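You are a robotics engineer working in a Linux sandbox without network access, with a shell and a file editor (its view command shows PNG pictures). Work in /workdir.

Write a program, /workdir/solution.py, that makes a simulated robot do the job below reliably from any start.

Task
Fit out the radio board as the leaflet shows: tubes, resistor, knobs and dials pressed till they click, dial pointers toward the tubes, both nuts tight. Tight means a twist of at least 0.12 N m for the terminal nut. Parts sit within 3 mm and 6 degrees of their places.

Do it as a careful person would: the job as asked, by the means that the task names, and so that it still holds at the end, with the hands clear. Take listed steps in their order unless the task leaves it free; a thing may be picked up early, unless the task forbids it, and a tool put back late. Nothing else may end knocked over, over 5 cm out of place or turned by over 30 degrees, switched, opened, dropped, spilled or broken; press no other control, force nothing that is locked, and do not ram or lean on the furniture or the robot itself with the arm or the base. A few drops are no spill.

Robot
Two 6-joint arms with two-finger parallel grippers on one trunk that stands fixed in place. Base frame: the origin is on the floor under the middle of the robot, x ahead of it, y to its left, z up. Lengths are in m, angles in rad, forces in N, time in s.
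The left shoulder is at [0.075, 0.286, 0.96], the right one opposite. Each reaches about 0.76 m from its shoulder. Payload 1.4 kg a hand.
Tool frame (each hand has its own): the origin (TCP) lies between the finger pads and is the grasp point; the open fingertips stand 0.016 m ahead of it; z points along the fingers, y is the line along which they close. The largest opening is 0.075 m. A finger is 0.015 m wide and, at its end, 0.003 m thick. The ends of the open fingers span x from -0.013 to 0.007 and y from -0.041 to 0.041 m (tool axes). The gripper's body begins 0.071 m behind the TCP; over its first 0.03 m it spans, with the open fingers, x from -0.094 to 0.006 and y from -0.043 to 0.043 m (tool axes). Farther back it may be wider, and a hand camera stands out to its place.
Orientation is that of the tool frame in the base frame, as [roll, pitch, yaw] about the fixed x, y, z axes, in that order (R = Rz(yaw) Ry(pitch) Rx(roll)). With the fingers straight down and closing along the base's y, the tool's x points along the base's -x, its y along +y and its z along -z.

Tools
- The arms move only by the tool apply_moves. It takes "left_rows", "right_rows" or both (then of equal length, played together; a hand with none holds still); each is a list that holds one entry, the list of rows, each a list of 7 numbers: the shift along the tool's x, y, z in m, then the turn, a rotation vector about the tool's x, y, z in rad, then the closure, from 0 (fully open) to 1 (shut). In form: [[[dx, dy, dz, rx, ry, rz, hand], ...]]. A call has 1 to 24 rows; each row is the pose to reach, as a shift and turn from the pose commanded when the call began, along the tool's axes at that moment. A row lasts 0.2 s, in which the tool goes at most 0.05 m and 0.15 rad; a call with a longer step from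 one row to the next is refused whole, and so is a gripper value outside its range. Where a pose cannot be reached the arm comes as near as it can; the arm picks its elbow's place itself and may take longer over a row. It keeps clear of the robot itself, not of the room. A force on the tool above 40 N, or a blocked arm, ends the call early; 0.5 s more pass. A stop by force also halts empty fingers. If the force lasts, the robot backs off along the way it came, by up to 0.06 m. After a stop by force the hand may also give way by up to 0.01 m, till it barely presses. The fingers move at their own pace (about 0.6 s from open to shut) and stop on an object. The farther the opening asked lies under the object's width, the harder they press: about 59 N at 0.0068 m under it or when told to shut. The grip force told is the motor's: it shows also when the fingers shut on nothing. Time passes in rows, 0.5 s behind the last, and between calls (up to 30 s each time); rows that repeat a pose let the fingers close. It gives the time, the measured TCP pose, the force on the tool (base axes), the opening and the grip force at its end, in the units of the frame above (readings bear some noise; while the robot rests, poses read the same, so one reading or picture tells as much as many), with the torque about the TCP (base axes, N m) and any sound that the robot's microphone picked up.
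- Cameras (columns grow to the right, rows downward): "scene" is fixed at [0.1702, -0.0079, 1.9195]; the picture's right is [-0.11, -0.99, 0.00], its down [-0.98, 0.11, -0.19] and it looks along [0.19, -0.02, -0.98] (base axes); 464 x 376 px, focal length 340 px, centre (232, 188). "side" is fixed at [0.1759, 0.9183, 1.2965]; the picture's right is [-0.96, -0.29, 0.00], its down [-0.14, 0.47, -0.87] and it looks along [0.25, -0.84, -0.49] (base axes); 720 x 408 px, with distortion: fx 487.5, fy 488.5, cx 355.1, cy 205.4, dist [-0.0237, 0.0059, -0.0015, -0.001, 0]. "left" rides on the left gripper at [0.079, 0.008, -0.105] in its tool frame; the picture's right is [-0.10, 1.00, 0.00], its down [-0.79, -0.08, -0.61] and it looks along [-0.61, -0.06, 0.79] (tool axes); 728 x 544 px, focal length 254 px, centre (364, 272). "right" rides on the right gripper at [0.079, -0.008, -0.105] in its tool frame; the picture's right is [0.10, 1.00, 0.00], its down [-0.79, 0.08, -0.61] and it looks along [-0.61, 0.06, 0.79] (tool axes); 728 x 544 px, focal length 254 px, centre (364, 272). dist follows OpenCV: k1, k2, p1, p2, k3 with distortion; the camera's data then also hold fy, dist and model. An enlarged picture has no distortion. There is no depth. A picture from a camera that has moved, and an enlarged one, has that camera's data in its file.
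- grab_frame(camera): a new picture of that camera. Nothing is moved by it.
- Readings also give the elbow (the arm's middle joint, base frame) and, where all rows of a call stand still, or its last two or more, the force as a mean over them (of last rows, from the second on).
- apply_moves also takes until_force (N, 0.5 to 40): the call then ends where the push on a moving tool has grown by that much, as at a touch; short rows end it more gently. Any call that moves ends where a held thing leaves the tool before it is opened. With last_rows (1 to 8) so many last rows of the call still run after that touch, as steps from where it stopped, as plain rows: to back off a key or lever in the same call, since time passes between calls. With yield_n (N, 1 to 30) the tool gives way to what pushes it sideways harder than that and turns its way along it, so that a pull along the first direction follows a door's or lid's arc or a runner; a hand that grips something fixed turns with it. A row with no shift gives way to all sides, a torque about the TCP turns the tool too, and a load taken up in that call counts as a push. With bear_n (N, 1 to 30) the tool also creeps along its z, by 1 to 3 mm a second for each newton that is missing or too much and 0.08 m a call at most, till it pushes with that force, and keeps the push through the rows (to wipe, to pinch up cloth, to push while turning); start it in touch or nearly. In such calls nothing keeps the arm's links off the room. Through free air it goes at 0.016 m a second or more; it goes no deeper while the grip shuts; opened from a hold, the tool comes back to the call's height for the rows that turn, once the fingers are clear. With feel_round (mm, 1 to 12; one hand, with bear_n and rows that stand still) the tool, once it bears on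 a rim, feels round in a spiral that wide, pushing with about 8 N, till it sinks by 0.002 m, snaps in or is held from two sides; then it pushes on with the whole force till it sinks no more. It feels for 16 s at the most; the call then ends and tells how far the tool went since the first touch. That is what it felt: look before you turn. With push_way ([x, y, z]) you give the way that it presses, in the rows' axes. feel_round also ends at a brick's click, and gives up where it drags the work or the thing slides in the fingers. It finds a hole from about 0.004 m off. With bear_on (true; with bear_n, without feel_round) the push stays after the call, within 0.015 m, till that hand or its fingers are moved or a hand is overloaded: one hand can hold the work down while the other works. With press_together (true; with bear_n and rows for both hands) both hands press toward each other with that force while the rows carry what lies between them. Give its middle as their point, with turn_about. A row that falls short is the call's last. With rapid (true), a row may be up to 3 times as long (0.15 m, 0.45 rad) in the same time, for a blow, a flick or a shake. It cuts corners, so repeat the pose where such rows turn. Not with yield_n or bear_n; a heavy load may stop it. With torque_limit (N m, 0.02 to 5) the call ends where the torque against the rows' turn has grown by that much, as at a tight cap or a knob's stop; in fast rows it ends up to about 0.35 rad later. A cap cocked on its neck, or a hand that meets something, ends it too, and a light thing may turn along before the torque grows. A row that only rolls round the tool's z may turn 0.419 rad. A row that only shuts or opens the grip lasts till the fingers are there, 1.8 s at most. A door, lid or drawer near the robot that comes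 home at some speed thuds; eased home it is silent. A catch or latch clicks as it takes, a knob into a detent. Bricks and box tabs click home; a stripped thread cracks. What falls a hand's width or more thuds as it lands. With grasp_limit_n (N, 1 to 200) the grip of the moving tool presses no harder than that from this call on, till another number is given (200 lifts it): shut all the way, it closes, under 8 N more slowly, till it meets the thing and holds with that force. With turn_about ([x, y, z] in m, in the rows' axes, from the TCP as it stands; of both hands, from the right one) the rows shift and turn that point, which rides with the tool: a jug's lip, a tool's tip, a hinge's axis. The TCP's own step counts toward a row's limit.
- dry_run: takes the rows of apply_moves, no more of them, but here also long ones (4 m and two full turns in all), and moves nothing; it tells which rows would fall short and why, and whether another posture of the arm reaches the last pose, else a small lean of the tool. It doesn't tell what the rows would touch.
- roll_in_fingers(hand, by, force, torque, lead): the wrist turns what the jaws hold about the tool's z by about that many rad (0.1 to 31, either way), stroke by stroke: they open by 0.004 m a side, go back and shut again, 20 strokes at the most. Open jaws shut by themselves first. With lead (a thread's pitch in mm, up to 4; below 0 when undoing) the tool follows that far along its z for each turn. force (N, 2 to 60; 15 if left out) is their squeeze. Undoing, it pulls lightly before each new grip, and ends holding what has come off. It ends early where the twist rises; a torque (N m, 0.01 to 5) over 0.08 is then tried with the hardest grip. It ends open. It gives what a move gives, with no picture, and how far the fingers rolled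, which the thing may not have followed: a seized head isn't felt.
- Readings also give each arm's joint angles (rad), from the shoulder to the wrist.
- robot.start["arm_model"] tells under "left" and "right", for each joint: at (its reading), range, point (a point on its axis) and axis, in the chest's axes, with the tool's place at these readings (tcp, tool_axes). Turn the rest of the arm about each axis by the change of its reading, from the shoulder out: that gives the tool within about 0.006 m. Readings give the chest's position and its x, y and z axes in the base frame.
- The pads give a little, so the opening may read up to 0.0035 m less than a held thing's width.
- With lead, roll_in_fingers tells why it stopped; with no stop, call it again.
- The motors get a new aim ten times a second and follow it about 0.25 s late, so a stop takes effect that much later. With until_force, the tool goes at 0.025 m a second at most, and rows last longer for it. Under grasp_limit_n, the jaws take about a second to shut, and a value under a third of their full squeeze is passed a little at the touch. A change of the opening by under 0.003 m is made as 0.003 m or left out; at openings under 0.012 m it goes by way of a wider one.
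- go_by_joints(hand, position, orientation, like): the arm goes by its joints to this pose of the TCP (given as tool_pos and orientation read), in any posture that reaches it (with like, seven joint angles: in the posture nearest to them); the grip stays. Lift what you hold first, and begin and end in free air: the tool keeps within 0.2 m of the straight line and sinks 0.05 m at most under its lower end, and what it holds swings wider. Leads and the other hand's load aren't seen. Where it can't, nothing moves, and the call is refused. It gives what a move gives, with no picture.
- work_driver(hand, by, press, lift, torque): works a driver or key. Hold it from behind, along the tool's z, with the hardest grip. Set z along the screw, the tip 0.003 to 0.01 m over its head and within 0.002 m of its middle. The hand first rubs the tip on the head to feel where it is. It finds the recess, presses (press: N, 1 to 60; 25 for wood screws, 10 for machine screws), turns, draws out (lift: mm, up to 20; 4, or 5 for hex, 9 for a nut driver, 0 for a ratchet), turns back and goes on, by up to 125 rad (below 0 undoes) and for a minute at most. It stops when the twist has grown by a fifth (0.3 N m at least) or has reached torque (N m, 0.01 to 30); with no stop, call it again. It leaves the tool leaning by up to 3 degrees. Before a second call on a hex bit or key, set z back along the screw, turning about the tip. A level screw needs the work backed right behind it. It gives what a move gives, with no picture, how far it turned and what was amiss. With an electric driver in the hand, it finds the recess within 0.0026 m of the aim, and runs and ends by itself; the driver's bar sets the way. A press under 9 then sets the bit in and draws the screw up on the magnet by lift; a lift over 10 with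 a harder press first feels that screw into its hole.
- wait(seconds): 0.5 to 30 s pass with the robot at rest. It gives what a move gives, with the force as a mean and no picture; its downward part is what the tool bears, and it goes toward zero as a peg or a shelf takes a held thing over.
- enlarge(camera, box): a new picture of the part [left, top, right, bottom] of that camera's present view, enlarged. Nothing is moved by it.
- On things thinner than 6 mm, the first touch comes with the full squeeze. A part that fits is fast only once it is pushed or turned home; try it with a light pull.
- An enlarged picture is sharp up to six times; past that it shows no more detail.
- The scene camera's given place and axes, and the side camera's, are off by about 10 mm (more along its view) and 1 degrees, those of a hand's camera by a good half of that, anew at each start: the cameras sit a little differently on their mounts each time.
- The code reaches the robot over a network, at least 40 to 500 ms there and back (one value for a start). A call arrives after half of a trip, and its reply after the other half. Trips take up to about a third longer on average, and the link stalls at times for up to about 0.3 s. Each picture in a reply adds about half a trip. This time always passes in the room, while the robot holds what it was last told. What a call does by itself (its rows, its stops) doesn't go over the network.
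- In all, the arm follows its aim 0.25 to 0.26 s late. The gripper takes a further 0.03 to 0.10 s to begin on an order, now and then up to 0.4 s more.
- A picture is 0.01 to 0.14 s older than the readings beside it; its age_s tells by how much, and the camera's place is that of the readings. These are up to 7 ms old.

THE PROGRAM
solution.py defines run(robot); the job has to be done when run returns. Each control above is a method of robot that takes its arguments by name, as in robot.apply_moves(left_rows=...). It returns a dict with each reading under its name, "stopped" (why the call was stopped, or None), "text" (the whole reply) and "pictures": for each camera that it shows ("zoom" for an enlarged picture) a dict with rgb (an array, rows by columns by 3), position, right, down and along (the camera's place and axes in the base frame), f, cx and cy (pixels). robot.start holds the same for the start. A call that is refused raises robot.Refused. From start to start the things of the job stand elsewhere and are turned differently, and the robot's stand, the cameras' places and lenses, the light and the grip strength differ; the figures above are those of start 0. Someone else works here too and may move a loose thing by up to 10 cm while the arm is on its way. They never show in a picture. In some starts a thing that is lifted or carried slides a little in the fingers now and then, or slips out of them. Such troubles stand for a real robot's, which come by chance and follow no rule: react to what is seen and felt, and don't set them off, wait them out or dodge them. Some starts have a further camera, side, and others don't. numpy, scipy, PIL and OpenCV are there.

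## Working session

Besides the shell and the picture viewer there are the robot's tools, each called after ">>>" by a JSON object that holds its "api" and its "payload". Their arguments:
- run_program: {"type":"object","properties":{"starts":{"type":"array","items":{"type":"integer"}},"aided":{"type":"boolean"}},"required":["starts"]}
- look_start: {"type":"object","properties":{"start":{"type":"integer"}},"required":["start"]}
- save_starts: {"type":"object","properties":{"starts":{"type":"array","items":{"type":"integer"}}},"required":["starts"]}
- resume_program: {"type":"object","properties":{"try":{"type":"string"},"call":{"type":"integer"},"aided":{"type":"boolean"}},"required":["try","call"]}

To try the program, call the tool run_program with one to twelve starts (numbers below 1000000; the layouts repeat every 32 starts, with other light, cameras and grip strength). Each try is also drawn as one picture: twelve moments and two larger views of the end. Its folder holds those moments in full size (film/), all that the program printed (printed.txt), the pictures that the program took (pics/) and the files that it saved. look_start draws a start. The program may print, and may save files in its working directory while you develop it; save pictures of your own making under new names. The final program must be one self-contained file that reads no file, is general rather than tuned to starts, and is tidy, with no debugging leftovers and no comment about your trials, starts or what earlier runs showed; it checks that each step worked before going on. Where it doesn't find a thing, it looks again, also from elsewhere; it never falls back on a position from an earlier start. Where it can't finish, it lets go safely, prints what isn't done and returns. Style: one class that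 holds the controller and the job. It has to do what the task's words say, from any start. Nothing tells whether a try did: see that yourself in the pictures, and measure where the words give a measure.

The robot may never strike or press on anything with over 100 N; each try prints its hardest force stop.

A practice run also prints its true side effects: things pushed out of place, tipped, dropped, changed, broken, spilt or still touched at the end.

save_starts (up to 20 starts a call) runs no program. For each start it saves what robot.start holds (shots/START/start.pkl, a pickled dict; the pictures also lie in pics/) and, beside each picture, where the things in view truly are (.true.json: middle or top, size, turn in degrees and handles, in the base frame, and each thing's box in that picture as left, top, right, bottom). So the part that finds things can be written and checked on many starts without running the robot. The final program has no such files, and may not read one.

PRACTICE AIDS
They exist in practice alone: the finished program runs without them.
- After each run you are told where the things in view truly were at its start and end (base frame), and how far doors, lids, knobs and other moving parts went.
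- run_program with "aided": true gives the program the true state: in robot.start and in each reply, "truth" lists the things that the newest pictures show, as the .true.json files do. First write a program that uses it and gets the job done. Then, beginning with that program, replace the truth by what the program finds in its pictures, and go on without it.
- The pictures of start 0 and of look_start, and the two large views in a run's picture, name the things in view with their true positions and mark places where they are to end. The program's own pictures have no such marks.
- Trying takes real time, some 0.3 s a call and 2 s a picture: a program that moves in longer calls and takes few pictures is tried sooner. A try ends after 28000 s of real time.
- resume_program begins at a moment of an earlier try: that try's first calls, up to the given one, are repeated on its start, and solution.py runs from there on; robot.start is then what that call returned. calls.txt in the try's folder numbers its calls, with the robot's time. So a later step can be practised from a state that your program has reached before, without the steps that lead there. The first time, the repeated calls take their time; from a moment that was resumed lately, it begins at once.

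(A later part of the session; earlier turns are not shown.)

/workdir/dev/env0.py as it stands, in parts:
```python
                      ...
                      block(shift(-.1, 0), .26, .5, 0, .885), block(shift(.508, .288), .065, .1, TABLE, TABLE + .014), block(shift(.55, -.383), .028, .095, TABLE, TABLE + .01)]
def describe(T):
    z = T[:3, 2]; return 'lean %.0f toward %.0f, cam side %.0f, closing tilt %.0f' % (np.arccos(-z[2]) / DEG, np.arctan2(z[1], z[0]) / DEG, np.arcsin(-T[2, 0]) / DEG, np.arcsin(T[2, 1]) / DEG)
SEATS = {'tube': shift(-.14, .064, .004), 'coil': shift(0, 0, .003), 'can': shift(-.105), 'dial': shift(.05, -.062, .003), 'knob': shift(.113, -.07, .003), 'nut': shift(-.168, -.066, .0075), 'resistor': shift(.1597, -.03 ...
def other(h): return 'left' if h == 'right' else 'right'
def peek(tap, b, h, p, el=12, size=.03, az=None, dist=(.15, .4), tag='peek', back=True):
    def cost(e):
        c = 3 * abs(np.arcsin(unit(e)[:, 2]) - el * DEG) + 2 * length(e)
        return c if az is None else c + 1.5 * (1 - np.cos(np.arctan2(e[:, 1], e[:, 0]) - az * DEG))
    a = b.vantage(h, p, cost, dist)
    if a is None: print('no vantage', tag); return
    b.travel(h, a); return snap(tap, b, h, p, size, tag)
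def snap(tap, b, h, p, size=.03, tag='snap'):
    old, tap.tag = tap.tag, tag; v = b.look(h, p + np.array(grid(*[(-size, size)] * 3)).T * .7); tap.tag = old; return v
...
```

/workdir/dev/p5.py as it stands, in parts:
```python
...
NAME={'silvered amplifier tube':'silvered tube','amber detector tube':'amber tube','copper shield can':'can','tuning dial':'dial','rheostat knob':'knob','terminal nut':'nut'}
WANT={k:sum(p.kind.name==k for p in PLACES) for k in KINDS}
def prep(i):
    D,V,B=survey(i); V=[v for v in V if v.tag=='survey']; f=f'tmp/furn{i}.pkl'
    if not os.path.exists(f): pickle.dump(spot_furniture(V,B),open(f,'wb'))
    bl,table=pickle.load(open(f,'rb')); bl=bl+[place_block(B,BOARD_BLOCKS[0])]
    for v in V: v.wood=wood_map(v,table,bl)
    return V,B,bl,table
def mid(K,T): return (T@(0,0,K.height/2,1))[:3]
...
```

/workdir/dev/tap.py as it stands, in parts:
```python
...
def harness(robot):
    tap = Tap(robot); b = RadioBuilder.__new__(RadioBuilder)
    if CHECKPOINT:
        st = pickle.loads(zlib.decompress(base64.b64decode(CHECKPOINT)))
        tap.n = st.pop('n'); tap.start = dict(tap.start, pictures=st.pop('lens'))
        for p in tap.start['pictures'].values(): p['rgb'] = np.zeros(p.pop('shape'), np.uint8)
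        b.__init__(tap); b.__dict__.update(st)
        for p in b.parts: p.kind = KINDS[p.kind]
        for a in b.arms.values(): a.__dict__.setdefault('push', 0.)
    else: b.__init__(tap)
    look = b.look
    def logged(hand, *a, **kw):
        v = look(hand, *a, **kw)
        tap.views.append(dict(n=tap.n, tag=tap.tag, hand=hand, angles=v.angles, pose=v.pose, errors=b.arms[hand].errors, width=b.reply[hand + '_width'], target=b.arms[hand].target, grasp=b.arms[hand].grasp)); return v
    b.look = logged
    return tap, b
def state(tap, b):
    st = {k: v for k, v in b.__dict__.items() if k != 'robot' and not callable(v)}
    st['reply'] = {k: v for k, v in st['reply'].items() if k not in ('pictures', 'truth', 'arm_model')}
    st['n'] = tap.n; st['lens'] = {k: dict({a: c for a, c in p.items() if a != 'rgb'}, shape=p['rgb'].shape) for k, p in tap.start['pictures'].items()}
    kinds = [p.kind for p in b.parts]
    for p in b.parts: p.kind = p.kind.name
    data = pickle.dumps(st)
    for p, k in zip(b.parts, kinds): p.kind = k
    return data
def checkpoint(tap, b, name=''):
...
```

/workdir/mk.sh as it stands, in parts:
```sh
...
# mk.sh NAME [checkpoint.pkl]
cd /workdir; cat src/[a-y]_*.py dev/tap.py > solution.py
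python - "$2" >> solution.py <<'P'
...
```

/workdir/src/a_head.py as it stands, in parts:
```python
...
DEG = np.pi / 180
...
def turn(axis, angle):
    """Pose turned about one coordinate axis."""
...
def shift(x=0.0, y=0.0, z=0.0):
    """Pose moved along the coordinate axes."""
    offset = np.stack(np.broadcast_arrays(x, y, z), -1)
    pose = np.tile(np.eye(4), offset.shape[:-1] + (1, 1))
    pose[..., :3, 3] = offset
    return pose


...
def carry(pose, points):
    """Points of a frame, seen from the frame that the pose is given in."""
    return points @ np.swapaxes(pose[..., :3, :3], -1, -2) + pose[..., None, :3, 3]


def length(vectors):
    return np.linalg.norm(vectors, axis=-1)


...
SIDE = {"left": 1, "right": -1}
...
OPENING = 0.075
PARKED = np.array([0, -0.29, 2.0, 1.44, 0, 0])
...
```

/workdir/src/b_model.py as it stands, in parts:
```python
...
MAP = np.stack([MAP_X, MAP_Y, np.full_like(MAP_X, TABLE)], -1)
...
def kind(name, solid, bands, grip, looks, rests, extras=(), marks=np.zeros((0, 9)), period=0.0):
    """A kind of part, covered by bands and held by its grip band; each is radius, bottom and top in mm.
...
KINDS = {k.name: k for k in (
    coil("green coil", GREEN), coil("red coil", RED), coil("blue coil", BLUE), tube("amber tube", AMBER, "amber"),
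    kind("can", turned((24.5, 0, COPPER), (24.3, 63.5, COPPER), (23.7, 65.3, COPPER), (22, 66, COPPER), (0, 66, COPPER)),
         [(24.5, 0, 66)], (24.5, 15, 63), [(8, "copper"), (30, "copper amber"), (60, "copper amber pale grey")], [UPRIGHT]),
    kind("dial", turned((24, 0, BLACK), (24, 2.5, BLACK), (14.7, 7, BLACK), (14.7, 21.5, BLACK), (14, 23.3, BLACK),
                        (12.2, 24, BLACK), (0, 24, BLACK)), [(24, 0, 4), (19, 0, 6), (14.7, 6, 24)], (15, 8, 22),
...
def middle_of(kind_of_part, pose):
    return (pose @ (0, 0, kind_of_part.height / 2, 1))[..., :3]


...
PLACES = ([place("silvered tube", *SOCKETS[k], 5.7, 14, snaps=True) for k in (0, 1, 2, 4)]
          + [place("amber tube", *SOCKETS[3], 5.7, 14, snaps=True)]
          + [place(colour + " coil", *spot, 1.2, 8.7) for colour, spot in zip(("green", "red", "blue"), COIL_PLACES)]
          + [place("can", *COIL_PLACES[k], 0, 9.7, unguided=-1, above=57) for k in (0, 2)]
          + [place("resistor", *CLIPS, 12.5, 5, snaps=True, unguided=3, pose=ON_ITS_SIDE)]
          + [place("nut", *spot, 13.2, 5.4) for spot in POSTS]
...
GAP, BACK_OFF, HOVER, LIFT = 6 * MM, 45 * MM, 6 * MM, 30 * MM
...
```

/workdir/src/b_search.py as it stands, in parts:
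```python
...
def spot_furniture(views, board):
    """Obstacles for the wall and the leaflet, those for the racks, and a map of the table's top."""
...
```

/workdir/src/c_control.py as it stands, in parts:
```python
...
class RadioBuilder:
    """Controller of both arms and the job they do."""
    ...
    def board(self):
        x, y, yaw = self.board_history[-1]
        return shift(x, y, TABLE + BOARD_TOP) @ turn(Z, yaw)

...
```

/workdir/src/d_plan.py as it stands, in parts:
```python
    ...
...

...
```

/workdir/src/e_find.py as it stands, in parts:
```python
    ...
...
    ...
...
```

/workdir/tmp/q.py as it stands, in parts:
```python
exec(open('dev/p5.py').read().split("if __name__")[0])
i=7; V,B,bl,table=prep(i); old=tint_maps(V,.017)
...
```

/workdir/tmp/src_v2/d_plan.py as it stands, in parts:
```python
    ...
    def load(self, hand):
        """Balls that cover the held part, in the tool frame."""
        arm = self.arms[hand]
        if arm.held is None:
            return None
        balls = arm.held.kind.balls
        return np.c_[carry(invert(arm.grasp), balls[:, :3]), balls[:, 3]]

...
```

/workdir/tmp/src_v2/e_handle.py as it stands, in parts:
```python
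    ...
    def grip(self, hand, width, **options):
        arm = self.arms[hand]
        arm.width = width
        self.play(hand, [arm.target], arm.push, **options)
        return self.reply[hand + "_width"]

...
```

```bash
    def hide_hand(self, view):
        for corners in finger_corners(self.reply[view.hand + "_width"]) + [BODY]:
            hide(view, carry(self.tool(view.hand, view.angles), corners))
''','''        view.clear[3:-3, 3:-3] = 255
        return view

    def hide_hand(self, view):
        for corners in finger_corners(self.reply[view.hand + "_width"]) + [BODY]:
            hide(view, carry(self.tool(view.hand, view.angles), corners))
        return view
''')
s=s.replace('''        view = self.look(hand, points, box)
        self.hide_hand(view)
        fit = search_board(view, ([self.board] if self.board_history else []) + spot_board(view)[:3])
''','''        view = self.hide_hand(self.look(hand, points, box))
        fit = search_board(view, ([self.board] if self.board_history else []) + spot_board(view)[:3])
        note('sight', hand, fit and (fit.share, fit.count))
''')
s=s.replace('''np.array(grid((-0.17, 0.17), (-0.09, 0.09), (0,))).T))
''','''np.array(grid((-0.17, 0.17), (-0.09, 0.09), (0,))).T))
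        self.play(hand, [PARKED])
''')
open('src/c_control.py','w').write(s)
E
cat > src/d_plan.py <<'E'

    # Keeping clear

    def things(self, without=None):
        """Obstacles on and around the table."""
        blocks = [PLATFORM] + self.walls + self.racks + self.planned + [place_block(self.board, item) for item in BOARD_BLOCKS]
        return blocks + [item for part in self.parts if part is not without and part.pose is not None
                         for item in blocks_of(part.kind, part.pose)]

    def obstacles(self, hand, without=None):
        """Everything that this arm must not touch; the other one is parked whenever it moves."""
        centres, _ = self.balls(OTHER[hand], PARKED, OPENING)
        return self.things(without) + [block(shift(*centre), 0, 0, -0.05, 0.05, 0.075)
                                       for centre in centres[[0, 52, 58, 59, 63]]]

    def balls(self, hand, angles, width, load=None):
        """Centres and radii of balls that cover the arm from the forearm on, and what it carries."""
        errors = self.arms[hand].errors
        frames = chain(angles + errors[:6] + errors[6:12] * weight_torques(angles))
        foot = foot_pose(hand, errors)
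        groups = [(frames[-1], hand_balls(width))] + [(frames[k], balls) for k, balls in LINK_BALLS.items()]
        groups += [] if load is None else [(frames[-1], load)]
        return (np.concatenate([carry(foot @ frame, balls[:, :3]) for frame, balls in groups], -2),
                np.concatenate([balls[:, 3] for _, balls in groups]))

    def clearances(self, hand, angles, obstacles):
        """Room around each ball of the arm and of the part that it holds."""
        arm = self.arms[hand]
        width, load = arm.width, None
        if arm.held:
            width, balls = jaws(arm.held.kind, 0), arm.held.kind.balls
            load = np.c_[carry(invert(arm.grasp), balls[:, :3]), balls[:, 3]]
        centres, radii = self.balls(hand, angles, width, load)
        return distance_to(obstacles, centres) - radii

    def park(self, hand):
        if abs(self.arms[hand].target - PARKED).max() > 0.05:
            self.travel(hand, PARKED)

    def travel(self, hand, goal):
        """Move to these motor angles by the shortest way found that keeps clear of everything."""
        if np.isnan(goal).any():
            raise Failed("the goal is out of reach")
        self.park(OTHER[hand])
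        start, obstacles = self.arms[hand].target, self.obstacles(hand)
        ends = self.clearances(hand, np.array([start, goal]), obstacles)
        share = np.linspace(0, 1, 17)[1:, None]

        def is_clear(ways):
            corners = np.concatenate([np.broadcast_to(start, ways[:, :1].shape), ways], 1)
            angles = (corners[:, :-1, None] + share * np.diff(corners, axis=1)[:, :, None]).reshape(len(ways), -1, 6)
            away = abs(angles[:, :, None] - np.array([start, goal])).max(-1)[..., None]
            needed = np.minimum((ends - 2 * MM + 0.03 * away).min(2), 22 * MM)
            return (self.clearances(hand, angles, obstacles) > needed).all((1, 2))

        if is_clear(goal[None, None])[0]:
            return self.play(hand, [goal])
        for spread in (0.02, 0.05, 0.1, 0.2, 0.05, 0.1):
            vias = []
            for end in (start, goal):
                shake = to_pose(self.random.normal(size=(300, 6)) * spread * (1, 1, 1, 3, 3, 3))
                up, back = self.random.uniform(0, 0.08 + spread, 300), self.random.uniform(0, 2 * spread, 300)
                via = self.solve(hand, shift(z=up) @ self.tool(hand, end) @ shift(z=-back) @ shake)
                vias.append(via[~np.isnan(via).any(1)])
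            count = min(len(via) for via in vias)
            ways = np.stack([vias[0][:count], vias[1][:count], np.tile(goal, (count, 1))], 1)
            ways = ways[np.argsort(length(ways[:, 0] - start) + length(np.diff(ways, axis=1)).sum(1))]
            for first in range(0, count, 25):
                clear = ways[first:first + 25][is_clear(ways[first:first + 25])]
                if len(clear):
                    return self.play(hand, clear[0])
        raise Failed("there is no free way")

    def vantage(self, hand, point, cost, distance):
        """Motor angles from which the camera sees the point well; cost rates the way from point to camera."""
        draw, count = self.random.uniform, 6000
        tools = pointing(outward(hand, *point[:2]) + draw(-1.6, 1.6, count), draw(-0.3, 1.1, count),
                         1.5 * draw(-1, 1, count) ** 3)
        ray = unit(np.c_[draw(-0.5, 0.5, count), draw(-0.75, -0.15, count), np.ones(count)])
        seen = carry(MOUNT[hand], ray * draw(*distance, count)[:, None])
        tools[:, :3, 3] = point - (tools[:, :3, :3] @ seen[..., None])[..., 0]
        angles, eyes = self.solve(hand, tools), (tools @ MOUNT[hand])[:, :3, 3]
        costs = cost(eyes - point) + 0.1 * length(angles - self.arms[hand].target)
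        order = np.argsort(costs)[:np.isfinite(costs).sum()]
        obstacles = self.obstacles(hand)
        for first in range(0, len(order), 200):
            batch = order[first:first + 200]
            sight = point + unit(eyes[batch] - point)[:, None] * np.linspace(0.055, distance[0], 8)[:, None]
            free = ((self.clearances(hand, angles[batch], obstacles).min(1) > 25 * MM)
                    & (distance_to(obstacles, sight).min(1) > 8 * MM))
            if free.any():
                return costs[batch[free][0]], angles[batch[free][0]], hand
        return np.inf, None, hand

    # Choosing grasps

    def rate_poses(self, hand, tools, obstacles, width, care=1.0):
        """Cost of having the tool at these poses: small where there is room and the joints are free."""
        angles, costs = self.solve(hand, tools), np.full(len(tools), np.inf)
        reached = ~np.isnan(angles).any(1)
        if reached.any():
            centres, radii = self.balls(hand, angles[reached], width)
            needed = 0.4 * MM + 0.05 * length(centres - tools[reached, None, :3, 3])
            spare = (distance_to(obstacles, centres) - radii - needed) / (2 * MM + needed)
            slack = np.minimum(angles - LOWEST, HIGHEST - angles)[reached]
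            crowding = np.sqrt(np.exp(-2 * np.maximum(spare, -1)).sum(1))
            costs[reached] = np.where(spare.min(1) > care - 1, crowding + np.exp(-slack / 0.12).sum(1), np.inf)
        return costs

    def rate_grasps(self, hand, part, poses, grasps, headroom):
        """Cost of taking the part from these poses or leaving it there, with so much room above them."""
        tools = poses @ grasps
        costs = np.where(tools[:, 2, 2] < -0.25, 0.0, np.inf)
        others, care = self.obstacles(hand, without=part), 0.5 if self.arms[hand].held else 1.0
        stages = ((tools, GAP, 1.0), (tools @ shift(z=-BACK_OFF), GAP, 0.2), (tools @ shift(z=-BACK_OFF / 2), GAP, 0.2),
                  (shift(z=headroom) @ tools, 0, 0.2))
        for stage, gap, weight in stages:
            alive = np.isfinite(costs)
            costs[alive] += weight * self.rate_poses(hand, stage[alive], others, jaws(part.kind, gap), care)
        return costs

    def holds(self, hand, part, pose, headroom):
        """Grasps that this hand can take on the part at the pose, with their costs."""
        values, found = self.random.random((30000, 5)), []
        for _ in range(3):
            grasps, contact = to_grasps(part.kind, values)
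            wanted = min(13 * MM, 0.9 * np.ptp(part.kind.grip[1:]))
            costs = np.where(contact > 0.3 * wanted, 2.5 * np.maximum(1 - contact / wanted, 0), np.inf)
            alive = np.flatnonzero(np.isfinite(costs) & ((pose @ grasps)[:, 2, 2] < -0.25))
            alive = alive[~np.isnan(self.solve(hand, pose @ grasps[alive])).any(1)][:2500]
            balls = hand_balls(jaws(part.kind, GAP))
            own = distance_to(blocks_of(part.kind, shift(z=2)), carry(shift(z=2) @ grasps[alive], balls[:, :3]))
            alive = alive[(own - balls[:, 3]).min(1) > 1.5 * MM]
            costs = costs[alive] + self.rate_grasps(hand, part, pose, grasps[alive], headroom)
            good = np.isfinite(costs)
            found.append((grasps[alive][good], costs[good]))
            if good.sum() > 500 or not good.any():
                break
            values = self.random.choice(values[alive][good], 6000) + self.random.normal(size=(6000, 5)) * (
                0.15, 0.02, 0.015, 0.15, 0.15)
            values = np.where(np.arange(5) == 1, values % 1, np.clip(values, 0, 1))
        return tuple(np.concatenate(column) for column in zip(*found))

    def best_at(self, hand, part, holds, poses, headroom, count):
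        """For each pose, the best of these holds there: its cost in all, the grasp and the part's turn."""
        grasps, costs = holds
        if not len(costs):
            return np.full(len(poses), np.inf), poses, poses
        odds = np.exp(-(costs - costs.min()) / 1.5)
        chosen = self.random.choice(len(costs), len(poses) * count, p=odds / odds.sum())
        spins, period = self.random.uniform(0, 2 * np.pi, len(chosen)), part.kind.period
        spun = np.repeat(poses, count, 0) @ turn(Z, period * np.round(spins / period) if period else spins)
        totals = costs[chosen] + self.rate_grasps(hand, part, spun, grasps[chosen], headroom)
        best = totals.reshape(-1, count).argmin(1) + count * np.arange(len(poses))
        return totals[best], grasps[chosen][best], spun[best]

    def stopovers(self, part):
        """Poses in which the part can rest on the bare table, and the cost of going on from each to its seat."""
        draw, kind_of_part = self.random.uniform, part.kind
        inner = cv2.erode(np.uint8(self.table), np.ones((41, 41))) > 0
        spots = self.random.choice(MAP[inner & (abs(MAP_Y) < 0.48) & (MAP_X < 0.62)], 1500)
        rests = self.random.choice([rest for rest in kind_of_part.rests if rest is not IN_RACK], len(spots))
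        poses = shift(*spots.T) @ turn(Z, draw(0, 7, len(spots))) @ rests @ turn(Z, draw(0, 7, len(spots)))
        room = gap_to(self.things(part), carry(poses, kind_of_part.balls[:, :3])) - kind_of_part.balls[:, 3]
        poses = poses[room.min(1) > 15 * MM][:200]
        seat, headroom = self.board @ part.place.seat, part.place.headroom
        costs = [self.best_at(hand, part, self.holds(hand, part, seat, headroom), poses, LIFT, 80)[0] for hand in SIDE]
        # Where a second stopover would be needed, the nearer to the robot's middle the better.
        return poses, np.minimum(np.min(costs, 0), 20 + 10 * length(poses[:, :2, 3] - (0.35, 0)))

    def plan_pick(self, part, stopovers=None):
        """A hand and grasp that take the part to its seat, or else to one of the stopovers given with them."""
        holds = {hand: self.holds(hand, part, part.pose, LIFT) for hand in SIDE}

        def best(poses, onward, headroom, count):
            options = []
            for hand in SIDE:
                costs, grasps, _ = self.best_at(hand, part, holds[hand], poses, headroom, count)
                options.append(((costs + onward).min(), hand, grasps[np.argmin(costs + onward)]))
            return min(options, key=first_of)

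        direct = (np.inf,) if stopovers else best((self.board @ part.place.seat)[None], 0, part.place.headroom, 5000)
        note('plan', {hand: (len(holds[hand][1]), holds[hand][1].min(initial=99)) for hand in SIDE}, 'direct', direct[:2])
        if direct[0] < 6:
            return *direct[1:], None
        stopovers = stopovers or self.stopovers(part)
        detour = best(*stopovers, LIFT, 60)
        note('detour', detour[:2], stopovers[1].min())
        if np.isinf(min(direct[0], detour[0])):
            raise Failed("no grasp reaches it")
        return (*direct[1:], None) if direct[0] < detour[0] + 2 else (*detour[1:], stopovers)

    def destination(self, hand, poses, onward, headroom):
        """The best of these poses for the part as it is held now, or None if there is no room for the hand."""
        arm = self.arms[hand]
        count = 8 if arm.held.kind.period else max(60, 1000 // len(poses))
        costs, _, spun = self.best_at(hand, arm.held, (arm.grasp[None], np.zeros(1)), poses, headroom, count)
        note('destination', (costs + onward).min())
        return spun[np.argmin(costs + onward)] if np.isfinite(costs).any() else None
E
cat > src/e_find.py <<'E'

    # Finding things

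    def survey(self):
        """Views of the whole table from both hands."""
        views = []
        for hand, side in SIDE.items():
            for x, y, heading, lean in OUTLOOKS:
                angles = self.solve(hand, shift(x, y * side, 0.98) @ pointing(heading * side, lean))
                if not np.isnan(angles).any() and self.clearances(hand, angles, self.obstacles(hand)).min() > 15 * MM:
                    self.travel(hand, angles)
                    views.append(self.hide_hand(self.look(hand, box=WIDE)))
        return views

    def view_of(self, points, elevation, distance, earlier):
        """Go and look at these points from about this elevation, and from another side than in the earlier views."""
        middle = points.mean(0)

        def cost(rays):
            alike = sum(np.maximum(unit(rays) @ unit(view.pose[:3, 3] - middle) - 0.75, 0) for view in earlier)
            return 2 * abs(np.arcsin(unit(rays)[:, 2]) - elevation) + 4 * length(rays) + 6 * alike

        _, angles, hand = min((self.vantage(hand, middle, cost, distance) for hand in SIDE), key=first_of)
        if angles is None:
            raise Failed("there is no place to look from")
        self.travel(hand, angles)
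        return self.hide_hand(self.look(hand, points))

    def search(self, views, parts, least):
        """Find in these views where the given parts lie, if they show with at least this merit."""
        fixed = self.walls + [place_block(self.board, BOARD_BLOCKS[0])]
        for view in views:
            view.wood, view.usual = wood_map(view, self.table, fixed + self.racks)
        maps = {height * MM: tint_maps(views, height * MM) for height in (7, 17, 35, 60)}
        for kind_of_part in KINDS.values():
            lost = [part for part in parts if part.kind is kind_of_part]
            if lost:
                taken = fixed + [item for part in self.parts if part.pose is not None
                                 for item in blocks_of(part.kind, part.pose)]
                poses = search_parts(views, maps, kind_of_part, self.table, taken, self.doubt, len(lost), least)
                # Those nearest to the row of sockets go first, before tall tubes stand beside them.
                poses.sort(key=lambda pose: length(((invert(self.board) @ pose)[:2, 3] - (0, 0.1)) * (0.4, 1)))
                for part, pose in zip(lost, poses):
                    part.pose, part.last_seen = pose, middle_of(part.kind, pose)
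                note('found', kind_of_part.name, [middle_of(kind_of_part, pose) * 1e3 for pose in poses])

    def take_stock(self):
        """Calibrate the arms and find the board, its surroundings and the parts."""
        for hand, arm in self.arms.items():
            arm.width = 0.0
            self.play(hand, [PARKED])
        for hand in SIDE:
            self.calibrate_arm(hand)
        views = self.survey()
        self.walls, self.racks, self.table = spot_furniture(views, self.board)
        self.doubt = 0.15 * np.clip(length(MAP - self.board[:3, 3]) / 0.1 - 5.2, 0, 1.5)
        self.search(views, self.parts, 0.4)

    def examine(self, part):
        """Look closely at a loose part, from several sides if need be; tells whether it is really there."""
        kind_of_part, views = part.kind, []
        for remaining in (2, 1, 0):
            elevation = 24 if kind_of_part.extras else 55
            views.append(self.view_of(corners_of(kind_of_part, part.pose, 20 * MM), elevation * DEG, (0.16, 0.4), views))
            middle = shift(*middle_of(kind_of_part, part.pose))
            ends = (0,) if is_upright(part.pose) else (0, np.pi)
            fits = [max((check_part(views, kind_of_part, shift(*shake) @ middle @ turn(Z, end) @ invert(middle) @ part.pose)
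                         for shake in np.array([(0, 0), (1, 0), (-1, 0), (0, 1), (0, -1)]) * 9 * MM), key=first_of)
                    for end in ends]
            share, pose = max(fits, key=first_of)
            lead = np.inf
            if kind_of_part.period and share > 0.5:
                lead, pose = max((find_spin(views[-1], kind_of_part, self.refit(views[-1], kind_of_part, pose).pose)
                                  for good, pose in fits if good > 0.8 * share), key=first_of)
            note('examine', views[-1].hand, [fit[0] for fit in fits], lead, (middle_of(kind_of_part, pose) - middle[:3, 3]) * 1e3)
            if share > 0.45:
                part.pose, part.last_seen = pose, middle_of(kind_of_part, pose)
                if (share > 0.6 or len(views) > 1) and (lead > 2 or not remaining):
                    return True
            elif len(views) > 1 or share < 0.3:
                break
        self.doubt += 0.12 * (length((MAP - part.last_seen)[..., :2]) < 0.03)
        return False

    def locate(self, part):
        """Make sure where a loose part lies: if it is not where it was, look round there and then everywhere."""
        for wider in (False, False, True, True):
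            if part.pose is not None and self.examine(part):
                return
            part.pose, views = None, []
            if wider or part.last_seen is None:
                self.search(self.survey(), [part], 0.3)
            else:
                for _ in range(3):
                    views.append(self.view_of(square_round(np.r_[part.last_seen[:2], TABLE], 0.13), 70 * DEG, (0.28, 0.45), views))
                self.search(views, [part], 0.6)
        raise Failed("it is not to be found")

    def refit(self, view, kind_of_part, pose):
        """Fit a resting part closely, near a known pose."""
        return fit_part(view, kind_of_part, pose, resting(kind_of_part, pose, 4, 1, 0.4, 6), (7, 4, 2, 1), 0.3 * MM)

    def fit_board(self, view):
        """The board's pose as it shows in a view, whatever may hide some of it."""
        arm = self.arms[view.hand]
        self.hide_hand(view)
        for part in self.parts:
            pose = self.tool(view.hand, view.angles) @ invert(arm.grasp) if part is arm.held else part.pose
            for item in [] if pose is None else blocks_of(part.kind, pose):
                hide(view, block_points(item))
        for spread, reaches in ((3, (6, 3, 1.5, 0.8, 0.5)), (8, (14, 9, 6, 3, 1.5, 0.8, 0.5))):
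            fit = fit_edges([view], board_edges, self.board, certainty(spread, spread, 2, 0.4, 0.4, spread / 6), reaches)
            note('  board', S(invert(self.board) @ fit.pose), fit.share, fit.count)
            if fit.share > 0.35:
                return fit.pose
        raise Failed("the board does not show where it was")

    def see_held(self, hand, around=None):
        """Measure how the part sits in the fingers, in a view that also shows the surroundings of a point."""
        arm = self.arms[hand]
        kind_of_part = arm.held.kind
        points = corners_of(kind_of_part, self.tool(hand) @ invert(arm.grasp), 8 * MM)
        view = self.look(hand, points if around is None else np.vstack([points, square_round(around, 0.06)]))
        tool = self.tool(hand, view.angles)
        fits = [fit_part(view, kind_of_part, tool @ invert(arm.grasp),
                         reframe(certainty(slide, 1.5, slide, 0.7, swivel, 0.7), invert(arm.grasp)), reaches)
                for slide, swivel, reaches in ((2, 1.5, (4, 2, 1, 0.6)), (6, 8, (12, 7, 4, 2, 1, 0.6)))]
        fit = fits[int(fits[1].share > fits[0].share + 0.04)]
        lead, spun = find_spin(view, kind_of_part, fit.pose) if kind_of_part.period else (0, None)
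        grasp = invert(spun if lead > 2 else fit.pose) @ tool
        note('  held', S(arm.grasp @ invert(grasp)), [fit.share for fit in fits], lead)
        if fit.share < 0.25:
            raise Failed("it does not show in the fingers")
        arm.grasp = grasp
        return view

    def measure(self, hand, seat):
        """Where the held part is, in the board's frame."""
        view = self.see_held(hand, (self.board @ seat)[:3, 3])
        return invert(self.fit_board(view)) @ self.tool(hand, view.angles) @ invert(self.arms[hand].grasp)

    def see_seated(self, hand, part):
        """How far a part on the board is off its known pose, and that pose as this hand sees it."""
        view = self.hide_hand(self.look(hand, np.vstack([square_round(part.pose[:3, 3], 0.06),
                                                         corners_of(part.kind, part.pose, 5 * MM)])))
        clear = view.clear.copy()
        expected = self.fit_board(view) @ invert(self.board) @ part.pose
        view.clear = clear
        # The mount holds it from the sides, which settles what one view leaves open.
        fit = fit_part(view, part.kind, expected, resting(part.kind, expected, 1, 3, 1.5, 3), (6, 3, 1.5, 1), 0.2 * MM)
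        note('seated', S(invert(expected) @ fit.pose), fit.share)
        if fit.share < 0.25:
            raise Failed("it does not show in its place")
        return invert(expected) @ fit.pose, expected
E
cat > src/f_handle.py <<'E'

    # Handling

    def aimed(self, hand):
        return self.tool(hand, self.arms[hand].target)

    def grip(self, hand, width):
        arm = self.arms[hand]
        arm.width = width
        self.play(hand, [arm.target], arm.push)
        return self.reply[hand + "_width"]

    def glide(self, hand, pose, spacing=8 * MM, push=0.0):
        """Move the tool straight to a pose."""
        self.play(hand, self.line(hand, self.aimed(hand), pose, spacing), push)

    def bear(self, hand, force, steps=3):
        """Push the held part straight down with a force, by aiming as far off as the soft joints give."""
        arm = self.arms[hand]
        middle = middle_of(arm.held.kind, invert(foot_pose(hand, arm.errors)) @ self.aimed(hand) @ invert(arm.grasp))
        self.play(hand, [arm.target] * steps, joint_torques(chain(arm.target), middle, (0, 0, -force)))

    def pick(self, hand, part, grasp):
        """Close in on the part by sight, grip it, lift it and see how it sits in the fingers."""
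        arm = self.arms[hand]
        self.grip(hand, jaws(part.kind, GAP))
        self.travel(hand, self.solve(hand, part.pose @ grasp @ shift(z=-BACK_OFF)))
        for back in (BACK_OFF / 3, 0, 0, 0):
            view = self.hide_hand(self.look(hand, corners_of(part.kind, part.pose, 8 * MM)))
            fit = self.refit(view, part.kind, part.pose)
            note('  see', S(invert(part.pose) @ fit.pose), fit.share)
            if fit.share < 0.33 or length(fit.pose[:3, 3] - part.pose[:3, 3]) > 12 * MM:
                raise Failed("it is no longer where it was")
            part.pose = fit.pose
            tool, goal = self.tool(hand, view.angles), part.pose @ grasp @ shift(z=-back)
            miss = (invert(tool) @ goal)[:3, 3]
            if length(miss * (1, 0.6, 1)) < 1.5 * MM:
                break
            self.glide(hand, shift(*(goal - tool)[:3, 3] * 0.7) @ self.aimed(hand) if length(miss) < 6 * MM else goal)
        width = self.grip(hand, 0)
        note('gripped', width * 1e3, miss * 1e3)
        if not -5 * MM < width - jaws(part.kind, 0) < 2 * MM:
            self.grip(hand, jaws(part.kind, GAP))
            raise Failed("the fingers did not close on it properly")
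        arm.held, arm.grasp, part.pose = part, centred(invert(part.pose) @ self.tool(hand)), None
        self.glide(hand, shift(z=LIFT) @ self.aimed(hand))
        self.see_held(hand)

    def let_go(self, hand, pose):
        """Leave the held part at this pose."""
        arm = self.arms[hand]
        part, arm.held = arm.held, None
        part.pose, part.last_seen = pose, middle_of(part.kind, pose)
        self.grip(hand, jaws(part.kind, GAP))
        self.glide(hand, self.aimed(hand) @ shift(z=-BACK_OFF))

    def set_down(self, hand, stopovers=None):
        """Put the held part on the bare table, where it can be taken up well again."""
        arm = self.arms[hand]
        pose = self.destination(hand, *(stopovers or self.stopovers(arm.held)), LIFT)
        if pose is None:
            raise Failed("there is no room to put it down")
        self.travel(hand, self.solve(hand, shift(z=LIFT) @ pose @ arm.grasp))
        self.see_held(hand)
        self.glide(hand, shift(z=5 * MM) @ pose @ arm.grasp)
        self.glide(hand, shift(z=-1.5 * MM) @ pose @ arm.grasp, 2 * MM)
        self.let_go(hand, pose)

    def align(self, hand, seat, play):
        """Bring the held part by sight to a pose on the board."""
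        arm, goal = self.arms[hand], self.aimed(hand)
        for gain in (1, 0.7, 0.5, 0.5, 0.5, 0.5):
            self.ease_in(hand, goal, shift(z=-HOVER) @ goal)
            seen = self.measure(hand, seat)
            miss = to_step(invert(seen) @ settle_spin(arm.held.kind, seat, seen))
            note(' align', (seen - seat)[:3, 3] * 1e3, miss[3:] / DEG)
            if length(miss[:3]) > 25 * MM or length(miss[3:]) > 25 * DEG:
                raise Failed("it has shifted in the fingers")
            if length((seen - seat)[:3, 3] * (1, 1, 0.2)) < play and length(miss[3:] * (1, 1, 0.7)) < 1.5 * DEG:
                break
            goal = goal @ invert(arm.grasp) @ to_pose(gain * miss) @ arm.grasp
        return seen

    def enter(self, hand, spot, seat):
        """Lower the held part into its mount; where it lands beside it, lift it and correct the aim."""
        self.travel(hand, self.solve(hand, self.board @ shift(z=spot.headroom) @ seat @ self.arms[hand].grasp))
        if spot.headroom > spot.entry + 20 * MM:
            self.align(hand, shift(z=spot.headroom) @ seat, 2.5 * MM)
        self.glide(hand, shift(z=spot.entry + HOVER - spot.headroom) @ self.aimed(hand))
        offset = np.zeros(2)
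        for attempt in range(7):
            seen = self.align(hand, shift(*offset, spot.entry + HOVER) @ seat, 1 * MM)
            top = self.aimed(hand)
            self.glide(hand, shift(z=spot.lowered - (seen - seat)[2, 3]) @ top, 2 * MM)
            if spot.guided:
                self.bear(hand, 4, 4)
            miss = (self.measure(hand, seat) - seat)[:3, 3]
            note(' probe', miss * 1e3, self.reply[hand + '_wrist_force'], self.sounds[-2:])
            if spot.guided and miss[2] < 0.55 * spot.entry and length(miss[:2]) < 4 * MM:
                return self.glide(hand, shift(z=-spot.lowered) @ self.aimed(hand), push=self.arms[hand].push)
            if not spot.guided and miss[2] < spot.lowered + 4 * MM and length(miss[:2]) < 1.5 * MM:
                return None
            self.glide(hand, top)
            offset = np.clip(offset - 0.6 * miss[:2] + self.random.normal(size=2) * 0.15 * MM * attempt, -3 * MM, 3 * MM)
        raise Failed("it does not go into its place")

    def press(self, hand, seat):
        """Push the held part harder and harder until it clicks; tells whether it is home."""
        for force in (10, 15, 20, 25, 30):
            if "snap" in str(self.sounds):
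                break
            self.bear(hand, force)
        clicked = "snap" in str(self.sounds)
        height = 0 if clicked else (self.measure(hand, seat) - seat)[2, 3]
        note(' press', force, clicked, height * 1e3, self.reply[hand + '_wrist_force'])
        return height < 0.7 * MM

    def insert(self, hand, part, pose):
        """Put the held part in its place, let go of it and see that it stays there."""
        seat = invert(self.board) @ pose
        self.sounds = []
        self.enter(hand, part.place, seat)
        home = not part.place.snaps or self.press(hand, seat)
        self.bear(hand, 0, 2)
        if not home:
            raise Failed("it does not click")
        self.let_go(hand, pose)
        error, _ = self.see_seated(hand, part)
        part.pose = pose @ error
        if length(error[:3, 3]) > 3 * MM or length(to_step(error)[3:]) > 5 * DEG:
            raise Failed("it does not sit right")
        part.seated = True

    # Tightening

    def plan_strokes(self, part):
        """The hand, and its grasps in clockwise order, that give the longest free stroke round a nut."""
        seat, best = self.board @ part.place.seat, (0, None, None)
        for hand in SIDE:
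            obstacles = self.obstacles(hand, without=part)
            for lean in np.arange(-0.6, 1.1, 0.1):
                grasps = (shift(z=part.kind.grip[1:].mean()) @ pointing(-np.arange(NOTCHES) * 2 * np.pi / NOTCHES, lean)
                          @ shift(2.5 * MM, 0, -8.5 * MM))
                free = sum(self.rate_poses(hand, shift(z=depth) @ seat @ grasps, obstacles, jaws(part.kind, 4 * MM))
                           for depth in (0, -THREAD, LIFT)) < 15
                runs = np.array([np.roll(free, -k) for k in range(NOTCHES // 2)]).cumprod(0).sum(0)
                merit = (runs.max() - 3) * (1 - 0.3 * abs(lean))
                if merit > best[0]:
                    best = merit, hand, np.roll(grasps, -runs.argmax(), 0)[:runs.max()]
        if best[1] is None:
            raise Failed("there is no room to turn it")
        note('strokes', best[1], len(best[2]), describe(seat @ best[2][len(best[2]) // 2]))
        return best[1:]

    def sweep(self, hand, poses):
        """Pass through these tool poses; gives the twist about the vertical that is felt at the end."""
        angles = self.solve(hand, poses)
        if np.isnan(angles).any(1).all():
            raise Failed("the way leads out of reach")
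        self.play(hand, angles[~np.isnan(angles).any(1)])
        return self.reply[hand + "_ft_torque"][2]

    def tighten(self, part):
        """Run a nut down in a light grip, which slips once it is seated, and then pull it tight in a hard one."""
        hand, grasps = self.plan_strokes(part)
        loose, middle = jaws(part.kind, 4 * MM), len(grasps) // 2
        seat = self.board @ part.place.seat
        part.pose = shift(z=part.pose[2, 3] - seat[2, 3]) @ seat
        self.grip(hand, loose)
        self.travel(hand, self.solve(hand, shift(z=LIFT) @ part.pose @ grasps[middle]))
        self.glide(hand, shift(z=12 * MM) @ part.pose @ grasps[middle])
        self.glide(hand, self.see_seated(hand, part)[1] @ grasps[middle])
        self.sweep(hand, self.aimed(hand) @ invert(grasps[middle]) @ grasps[:middle][::-1])
        advance, idle, passes = PITCH * (len(grasps) - 1) / NOTCHES, [], 0
        for stroke in range(int(1.8 * THREAD / advance)):
            if stroke % round(PITCH / advance) == 0:
                error, pose = self.see_seated(hand, part)
                part.pose, pose = part.pose @ shift(z=error[2, 3]), pose @ shift(z=error[2, 3])
            nearly_down = len(idle) > 1 and seat[2, 3] - part.pose[2, 3] > THREAD - 1.2 * MM
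            way = pose @ shift(z=-np.linspace(0, advance, len(grasps))) @ grasps
            self.grip(hand, jaws(part.kind, -1.8 * MM))
            idle.append(self.sweep(hand, way[:-2] if nearly_down else way))
            if nearly_down:
                passes = passes + 1 if self.pull_tight(hand, pose, way[-3], np.median(idle)) else 0
            note(' stroke', stroke, (seat - part.pose)[2, 3] * 1e3, idle[-1], passes, self.reply[hand + '_width'])
            self.grip(hand, loose)
            if passes == 2:
                return self.glide(hand, shift(z=LIFT) @ self.aimed(hand))
            if not passes:
                part.pose, pose = part.pose @ shift(z=-advance), pose @ shift(z=-advance)
            self.sweep(hand, way[-3 if nearly_down else -1::-1])
        raise Failed("it does not get tight")

    def pull_tight(self, hand, pose, tool, idle):
        """Turn a nut on by small steps in the hardest grip; tells whether the twist rose as at a tight one."""
        self.grip(hand, 0)
        for angle in np.arange(3, 16, 3) * DEG:
            twist = self.sweep(hand, pose @ turn(Z, [-angle, -angle]) @ invert(pose) @ tool) - idle
            note('  twist', twist, self.sounds[-1])
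            if twist > TWIST:
                return True
            if angle > 5 * DEG and twist < 0.3 * TWIST:
                break
        return False
E
cat > src/g_job.py <<'E'

    # The job

    def free_hands(self):
        """After a mishap: draw the hands out of whatever they were at, and put down what they still hold."""
        for hand, arm in self.arms.items():
            if arm.held and self.reply[hand + "_width"] < arm.held.kind.grip[0]:
                arm.held.last_seen = middle_of(arm.held.kind, self.tool(hand) @ invert(arm.grasp))
                arm.held = None
            if self.clearances(hand, arm.target, self.obstacles(hand)).min() < 8 * MM:
                if not arm.held:
                    self.grip(hand, min(max(arm.width, self.reply[hand + "_width"] + (arm.width < 0.025) * 0.008), OPENING))
                ways = [shift(z=LIFT) @ self.aimed(hand), self.aimed(hand) @ shift(z=-LIFT)][::1 if arm.held else -1]
                for pose in [way for way in ways if not np.isnan(self.solve(hand, way)).any()][:1]:
                    self.glide(hand, pose)
            if arm.held:
                self.set_down(hand)

    def persist(self, step, part):
        """Repeat a step until it tells that it is done; tells whether it got there."""
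        troubled = False
        for _ in range(8):
            try:
                if troubled:
                    self.free_hands()
                    troubled = False
                if step(part):
                    return True
            except (Failed, self.robot.Refused) as trouble:
                print(f"{part.kind.name}: {trouble}")
                troubled = True
        return False

    def keep_reachable(self, part):
        """Move a part to the open table if those fitted before it would shut it in."""
        before = self.parts[:[other is part for other in self.parts].index(True)]
        if part.pose is None or not before or length((invert(self.board) @ part.pose)[:2, 3] / (0.36, 0.27)) > 1:
            return True
        self.planned = [item for other in before for item in blocks_of(other.kind, self.board @ other.place.seat)]
        shut_in = all(self.holds(hand, part, part.pose, LIFT)[1].min(initial=np.inf) > 4.5 for hand in SIDE)
        stopovers = self.stopovers(part) if shut_in else None
        self.planned = []
        if shut_in:
            note('shut in', part.kind.name)
            self.locate(part)
            hand, grasp, _ = self.plan_pick(part, stopovers)
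            self.pick(hand, part, grasp)
            self.set_down(hand, stopovers)
        return True

    def fit(self, part):
        """Take a part to its place, or to a stopover if no single grasp does; tells whether it is fitted."""
        if not part.seated:
            self.locate(part)
            hand, grasp, stopovers = self.plan_pick(part)
            note('grasp', hand, describe(part.pose @ grasp))
            self.pick(hand, part, grasp)
            seat = (self.board @ part.place.seat)[None]
            pose = None if stopovers else self.destination(hand, seat, 0, part.place.headroom)
            if pose is None:
                self.set_down(hand, stopovers)
                return False
            note('insert', describe(pose @ grasp))
            self.insert(hand, part, pose)
        if part.kind.name == "nut":
            self.tighten(part)
        return True

    def build(self):
        try:
            self.take_stock()
            for part in self.parts:
                self.persist(self.keep_reachable, part)
            for part in self.parts:
                note('==', part.kind.name)
                part.done = self.persist(self.fit, part)
                if not part.done:
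                    break
        except (Failed, self.robot.Refused) as trouble:
            print(f"Cannot go on: {trouble}")
        self.finish()
        missing = [part.kind.name for part in self.parts if not part.done]
        print("Not done: " + ", ".join(missing) if missing else "The radio is fitted out.")

    def finish(self):
        """Let go of everything and draw both arms back."""
        for _ in range(3):
            try:
                self.free_hands()
                for hand in SIDE:
                    self.park(hand)
                return
            except (Failed, self.robot.Refused) as trouble:
                print(f"Drawing back: {trouble}")


def run(robot):
    RadioBuilder(robot).build()
E
rm src/e_handle.py src/f_nut.py
python - <<'E'
s=open('/workdir/src/b_search.py').read()
s=s.replace('"""Obstacles for the wall, the leaflet and the racks, the table\'s front edge, and the bare table\'s map."""','"""Obstacles for the wall and the leaflet, those for the racks, and a map of the table\'s top."""')
s=s.replace("    return blocks, table\n","    return blocks[:2], blocks[2:], table\n")
open('/workdir/src/b_search.py','w').write(s)
E
```

```text
(no output)
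```

```bash
cd /workdir; python - <<'E'
s=open('src/g_job.py').read()
s=s.replace('''                if not arm.held:
                    self.grip(hand, min(max(arm.width, self.reply[hand + "_width"] + (arm.width < 0.025) * 0.008), OPENING))
''','''                if not arm.held and self.reply[hand + "_gripper_force"] > 3:
                    self.grip(hand, min(self.reply[hand + "_width"] + 2 * GAP, OPENING))
''')
open('src/g_job.py','w').write(s)
s=open('dev/tap.py').read()
s=s.replace("        for p in b.parts: p.kind = KINDS[p.kind]\n","        for p, pl in zip(b.parts, PLACES): p.kind, p.place = pl.kind, pl\n")
s=s.replace('''    kinds = [p.kind for p in b.parts]
    for p in b.parts: p.kind = p.kind.name
    data = pickle.dumps(st)
    for p, k in zip(b.parts, kinds): p.kind = k
''','''    for p in b.parts: p.kind = p.place = None
    data = pickle.dumps(st)
    for p, pl in zip(b.parts, PLACES): p.kind, p.place = pl.kind, pl
''')
s+='''def describe(T):
    z = T[:3, 2]; return 'lean %.0f to %.0f cam %.0f tilt %.0f' % (np.arccos(-z[2]) / DEG, np.arctan2(z[1], z[0]) / DEG, np.arcsin(-T[2, 0]) / DEG, np.arcsin(T[2, 1]) / DEG)
def fmt(x):
    if isinstance(x, (float, np.floating)): return '%.2f' % x
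    if isinstance(x, np.ndarray): return '[' + ' '.join('%.1f' % v for v in x.ravel()) + ']'
    if isinstance(x, dict): return ' '.join(k[0] + ':' + fmt(v) for k, v in x.items())
    if isinstance(x, (list, tuple)): return '(' + ' '.join(fmt(v) for v in x) + ')'
    return str(x)
NOTES = []; TAP = [None]
def note(*a):
    t = TAP[0]; NOTES.append((f'{t.n} ' if t else '') + ' '.join(fmt(x) for x in a))
'''
open('dev/tap.py','w').write(s)
s=open('dev/p5.py').read().split("def prep")[0]+'''def mid(K,T): return middle_of(K,T)
class Dummy:
    start={h+'_joint angles':[0,0,0,1.5,1,1.57,0] for h in SIDE}; Refused=KeyError
def offline(i):
    D,V,B=survey(i); V=[v for v in V if v.tag=='survey']; b=RadioBuilder(Dummy()); b.board_history=[D['board'][-1]]
    for h in SIDE: b.arms[h].errors=D['arms'][h].errors; b.arms[h].target=PARKED
    f=f'tmp/furn{i}.pkl'
    if not os.path.exists(f): pickle.dump(spot_furniture(V,B),open(f,'wb'))
    b.walls,b.racks,b.table=pickle.load(open(f,'rb')); b.doubt=0.15 * np.clip(length(MAP - b.board[:3, 3]) / 0.1 - 5.2, 0, 1.5)
    return b,V
'''
open('dev/p5.py','w').write(s)
E
cat > dev/p8.py <<'E'
exec(open('dev/p5.py').read())
for i in map(int,sys.argv[1:]):
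    t0=time.time(); b,V=offline(i); b.search(V,b.parts,.4); R=[p.pose for p in b.parts]; pickle.dump(R,open(f'tmp/res{i}.pkl','wb'))
    TT=[(NAME.get(t['name'],t['name']),np.array(t['centre'])) for t in things(i)][1:]
    pairs=[(n,c,min((mid(p.kind,p.pose) for p in b.parts if p.kind.name==n and p.pose is not None),key=lambda m:length(m-c),default=c+1)) for n,c in TT]
    P=np.array([p[1] for p in pairs]); Q=np.array([p[2] for p in pairs])
    f=lambda x:(carry(shift(x[0],x[1])@turn(Z,x[2]),P)-Q)
    e=f(least_squares(lambda x:f(x)[:,:2].ravel(),[0,0,0],loss='cauchy',f_scale=.003).x)*1e3
    print(i,round(time.time()-t0),'med',np.median(length(e)).round(1),[(p[0],p[1].round(2).tolist(),d.round().tolist()) for p,d in zip(pairs,e) if length(d)>8],[p.kind.name for p in b.parts if p.pose is None],[mid(p.kind,p.pose)[:2] for p in b.parts[10:13] if p.pose is not None],flush=True)
E
rm tmp/furn*.pkl; time (python dev/p8.py 0 1 2 3 4 5 6 7 8 > tmp/o1 2>&1 & python dev/p8.py 9 10 11 12 13 14 16 19 > tmp/o2 2>&1; wait); cat tmp/o1 tmp/o2 | sed 's/array//g'
```

```text
0 21 med 1.9 [] [] [([ 0.46, -0.31]), ([ 0.72, -0.33]), ([ 0.66, -0.51])]
1 24 med 2.1 [] [] [([ 0.48, -0.38]), ([ 0.41, -0.3 ]), ([ 0.33, -0.12])]
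2 23 med 2.4 [] [] [([ 0.45, -0.34]), ([ 0.67, -0.4 ]), ([ 0.49, -0.48])]
3 20 med 1.7 [('silvered tube', [0.46, 0.33, 0.79], [-16.0, -8.0, 5.0]), ('silvered tube', [0.2, 0.31, 0.76], [-4.0, -7.0, -28.0])] [] [([ 0.57, -0.4 ]), ([ 0.59, -0.2 ]), ([ 0.32, -0.29])]
4 22 med 1.1 [('red coil', [0.53, -0.2, 0.76], [8.0, 2.0, -0.0])] [] [([ 0.44, -0.33]), ([ 0.57, -0.41]), ([ 0.79, -0.28])]
5 21 med 1.5 [] [] [([ 0.32, -0.31]), ([ 0.32, -0.38]), ([ 0.49, -0.25])]
6 22 med 1.6 [] [] [([ 0.26, -0.2 ]), ([ 0.31, -0.34]), ([ 0.22, -0.16])]
7 24 med 1.3 [] [] [([ 0.4 , -0.28]), ([ 0.66, -0.51]), ([ 0.23, -0.25])]
8 26 med 1.9 [('silvered tube', [0.73, 0.42, 0.76], [-19.0, -11.0, -0.0])] [] [([ 0.42, -0.27]), ([ 0.35, -0.02]), ([ 0.35, -0.32])]
9 11 med 1.0 [] [] [([ 0.46, -0.42]), ([ 0.41, -0.44]), ([ 0.69, -0.49])]
10 22 med 1.7 [] [] [([ 0.45, -0.29]), ([ 0.68, -0.29]), ([ 0.31, -0.24])]
11 22 med 0.8 [] [] [([ 0.21, -0.19]), ([ 0.29, -0.47]), ([ 0.41, -0.37])]
12 23 med 2.1 [] [] [([ 0.34, -0.32]), ([ 0.53, -0.42]), ([ 0.46, -0.53])]
13 20 med 1.6 [] [] [([ 0.58, -0.36]), ([ 0.76, -0.4 ]), ([ 0.43, -0.46])]
14 22 med 1.2 [] [] [([ 0.45, -0.3 ]), ([ 0.48, -0.22]), ([ 0.5 , -0.31])]
16 12 med 1.1 [] [] [([ 0.32, -0.38]), ([ 0.36, -0.44]), ([ 0.27, -0.43])]
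19 22 med 2.1 [] [] [([ 0.52, -0.26]), ([ 0.43, -0.41]), ([ 0.78, -0.4 ])]
real	3m23.760s
user	5m54.840s
sys	0m2.330s
```

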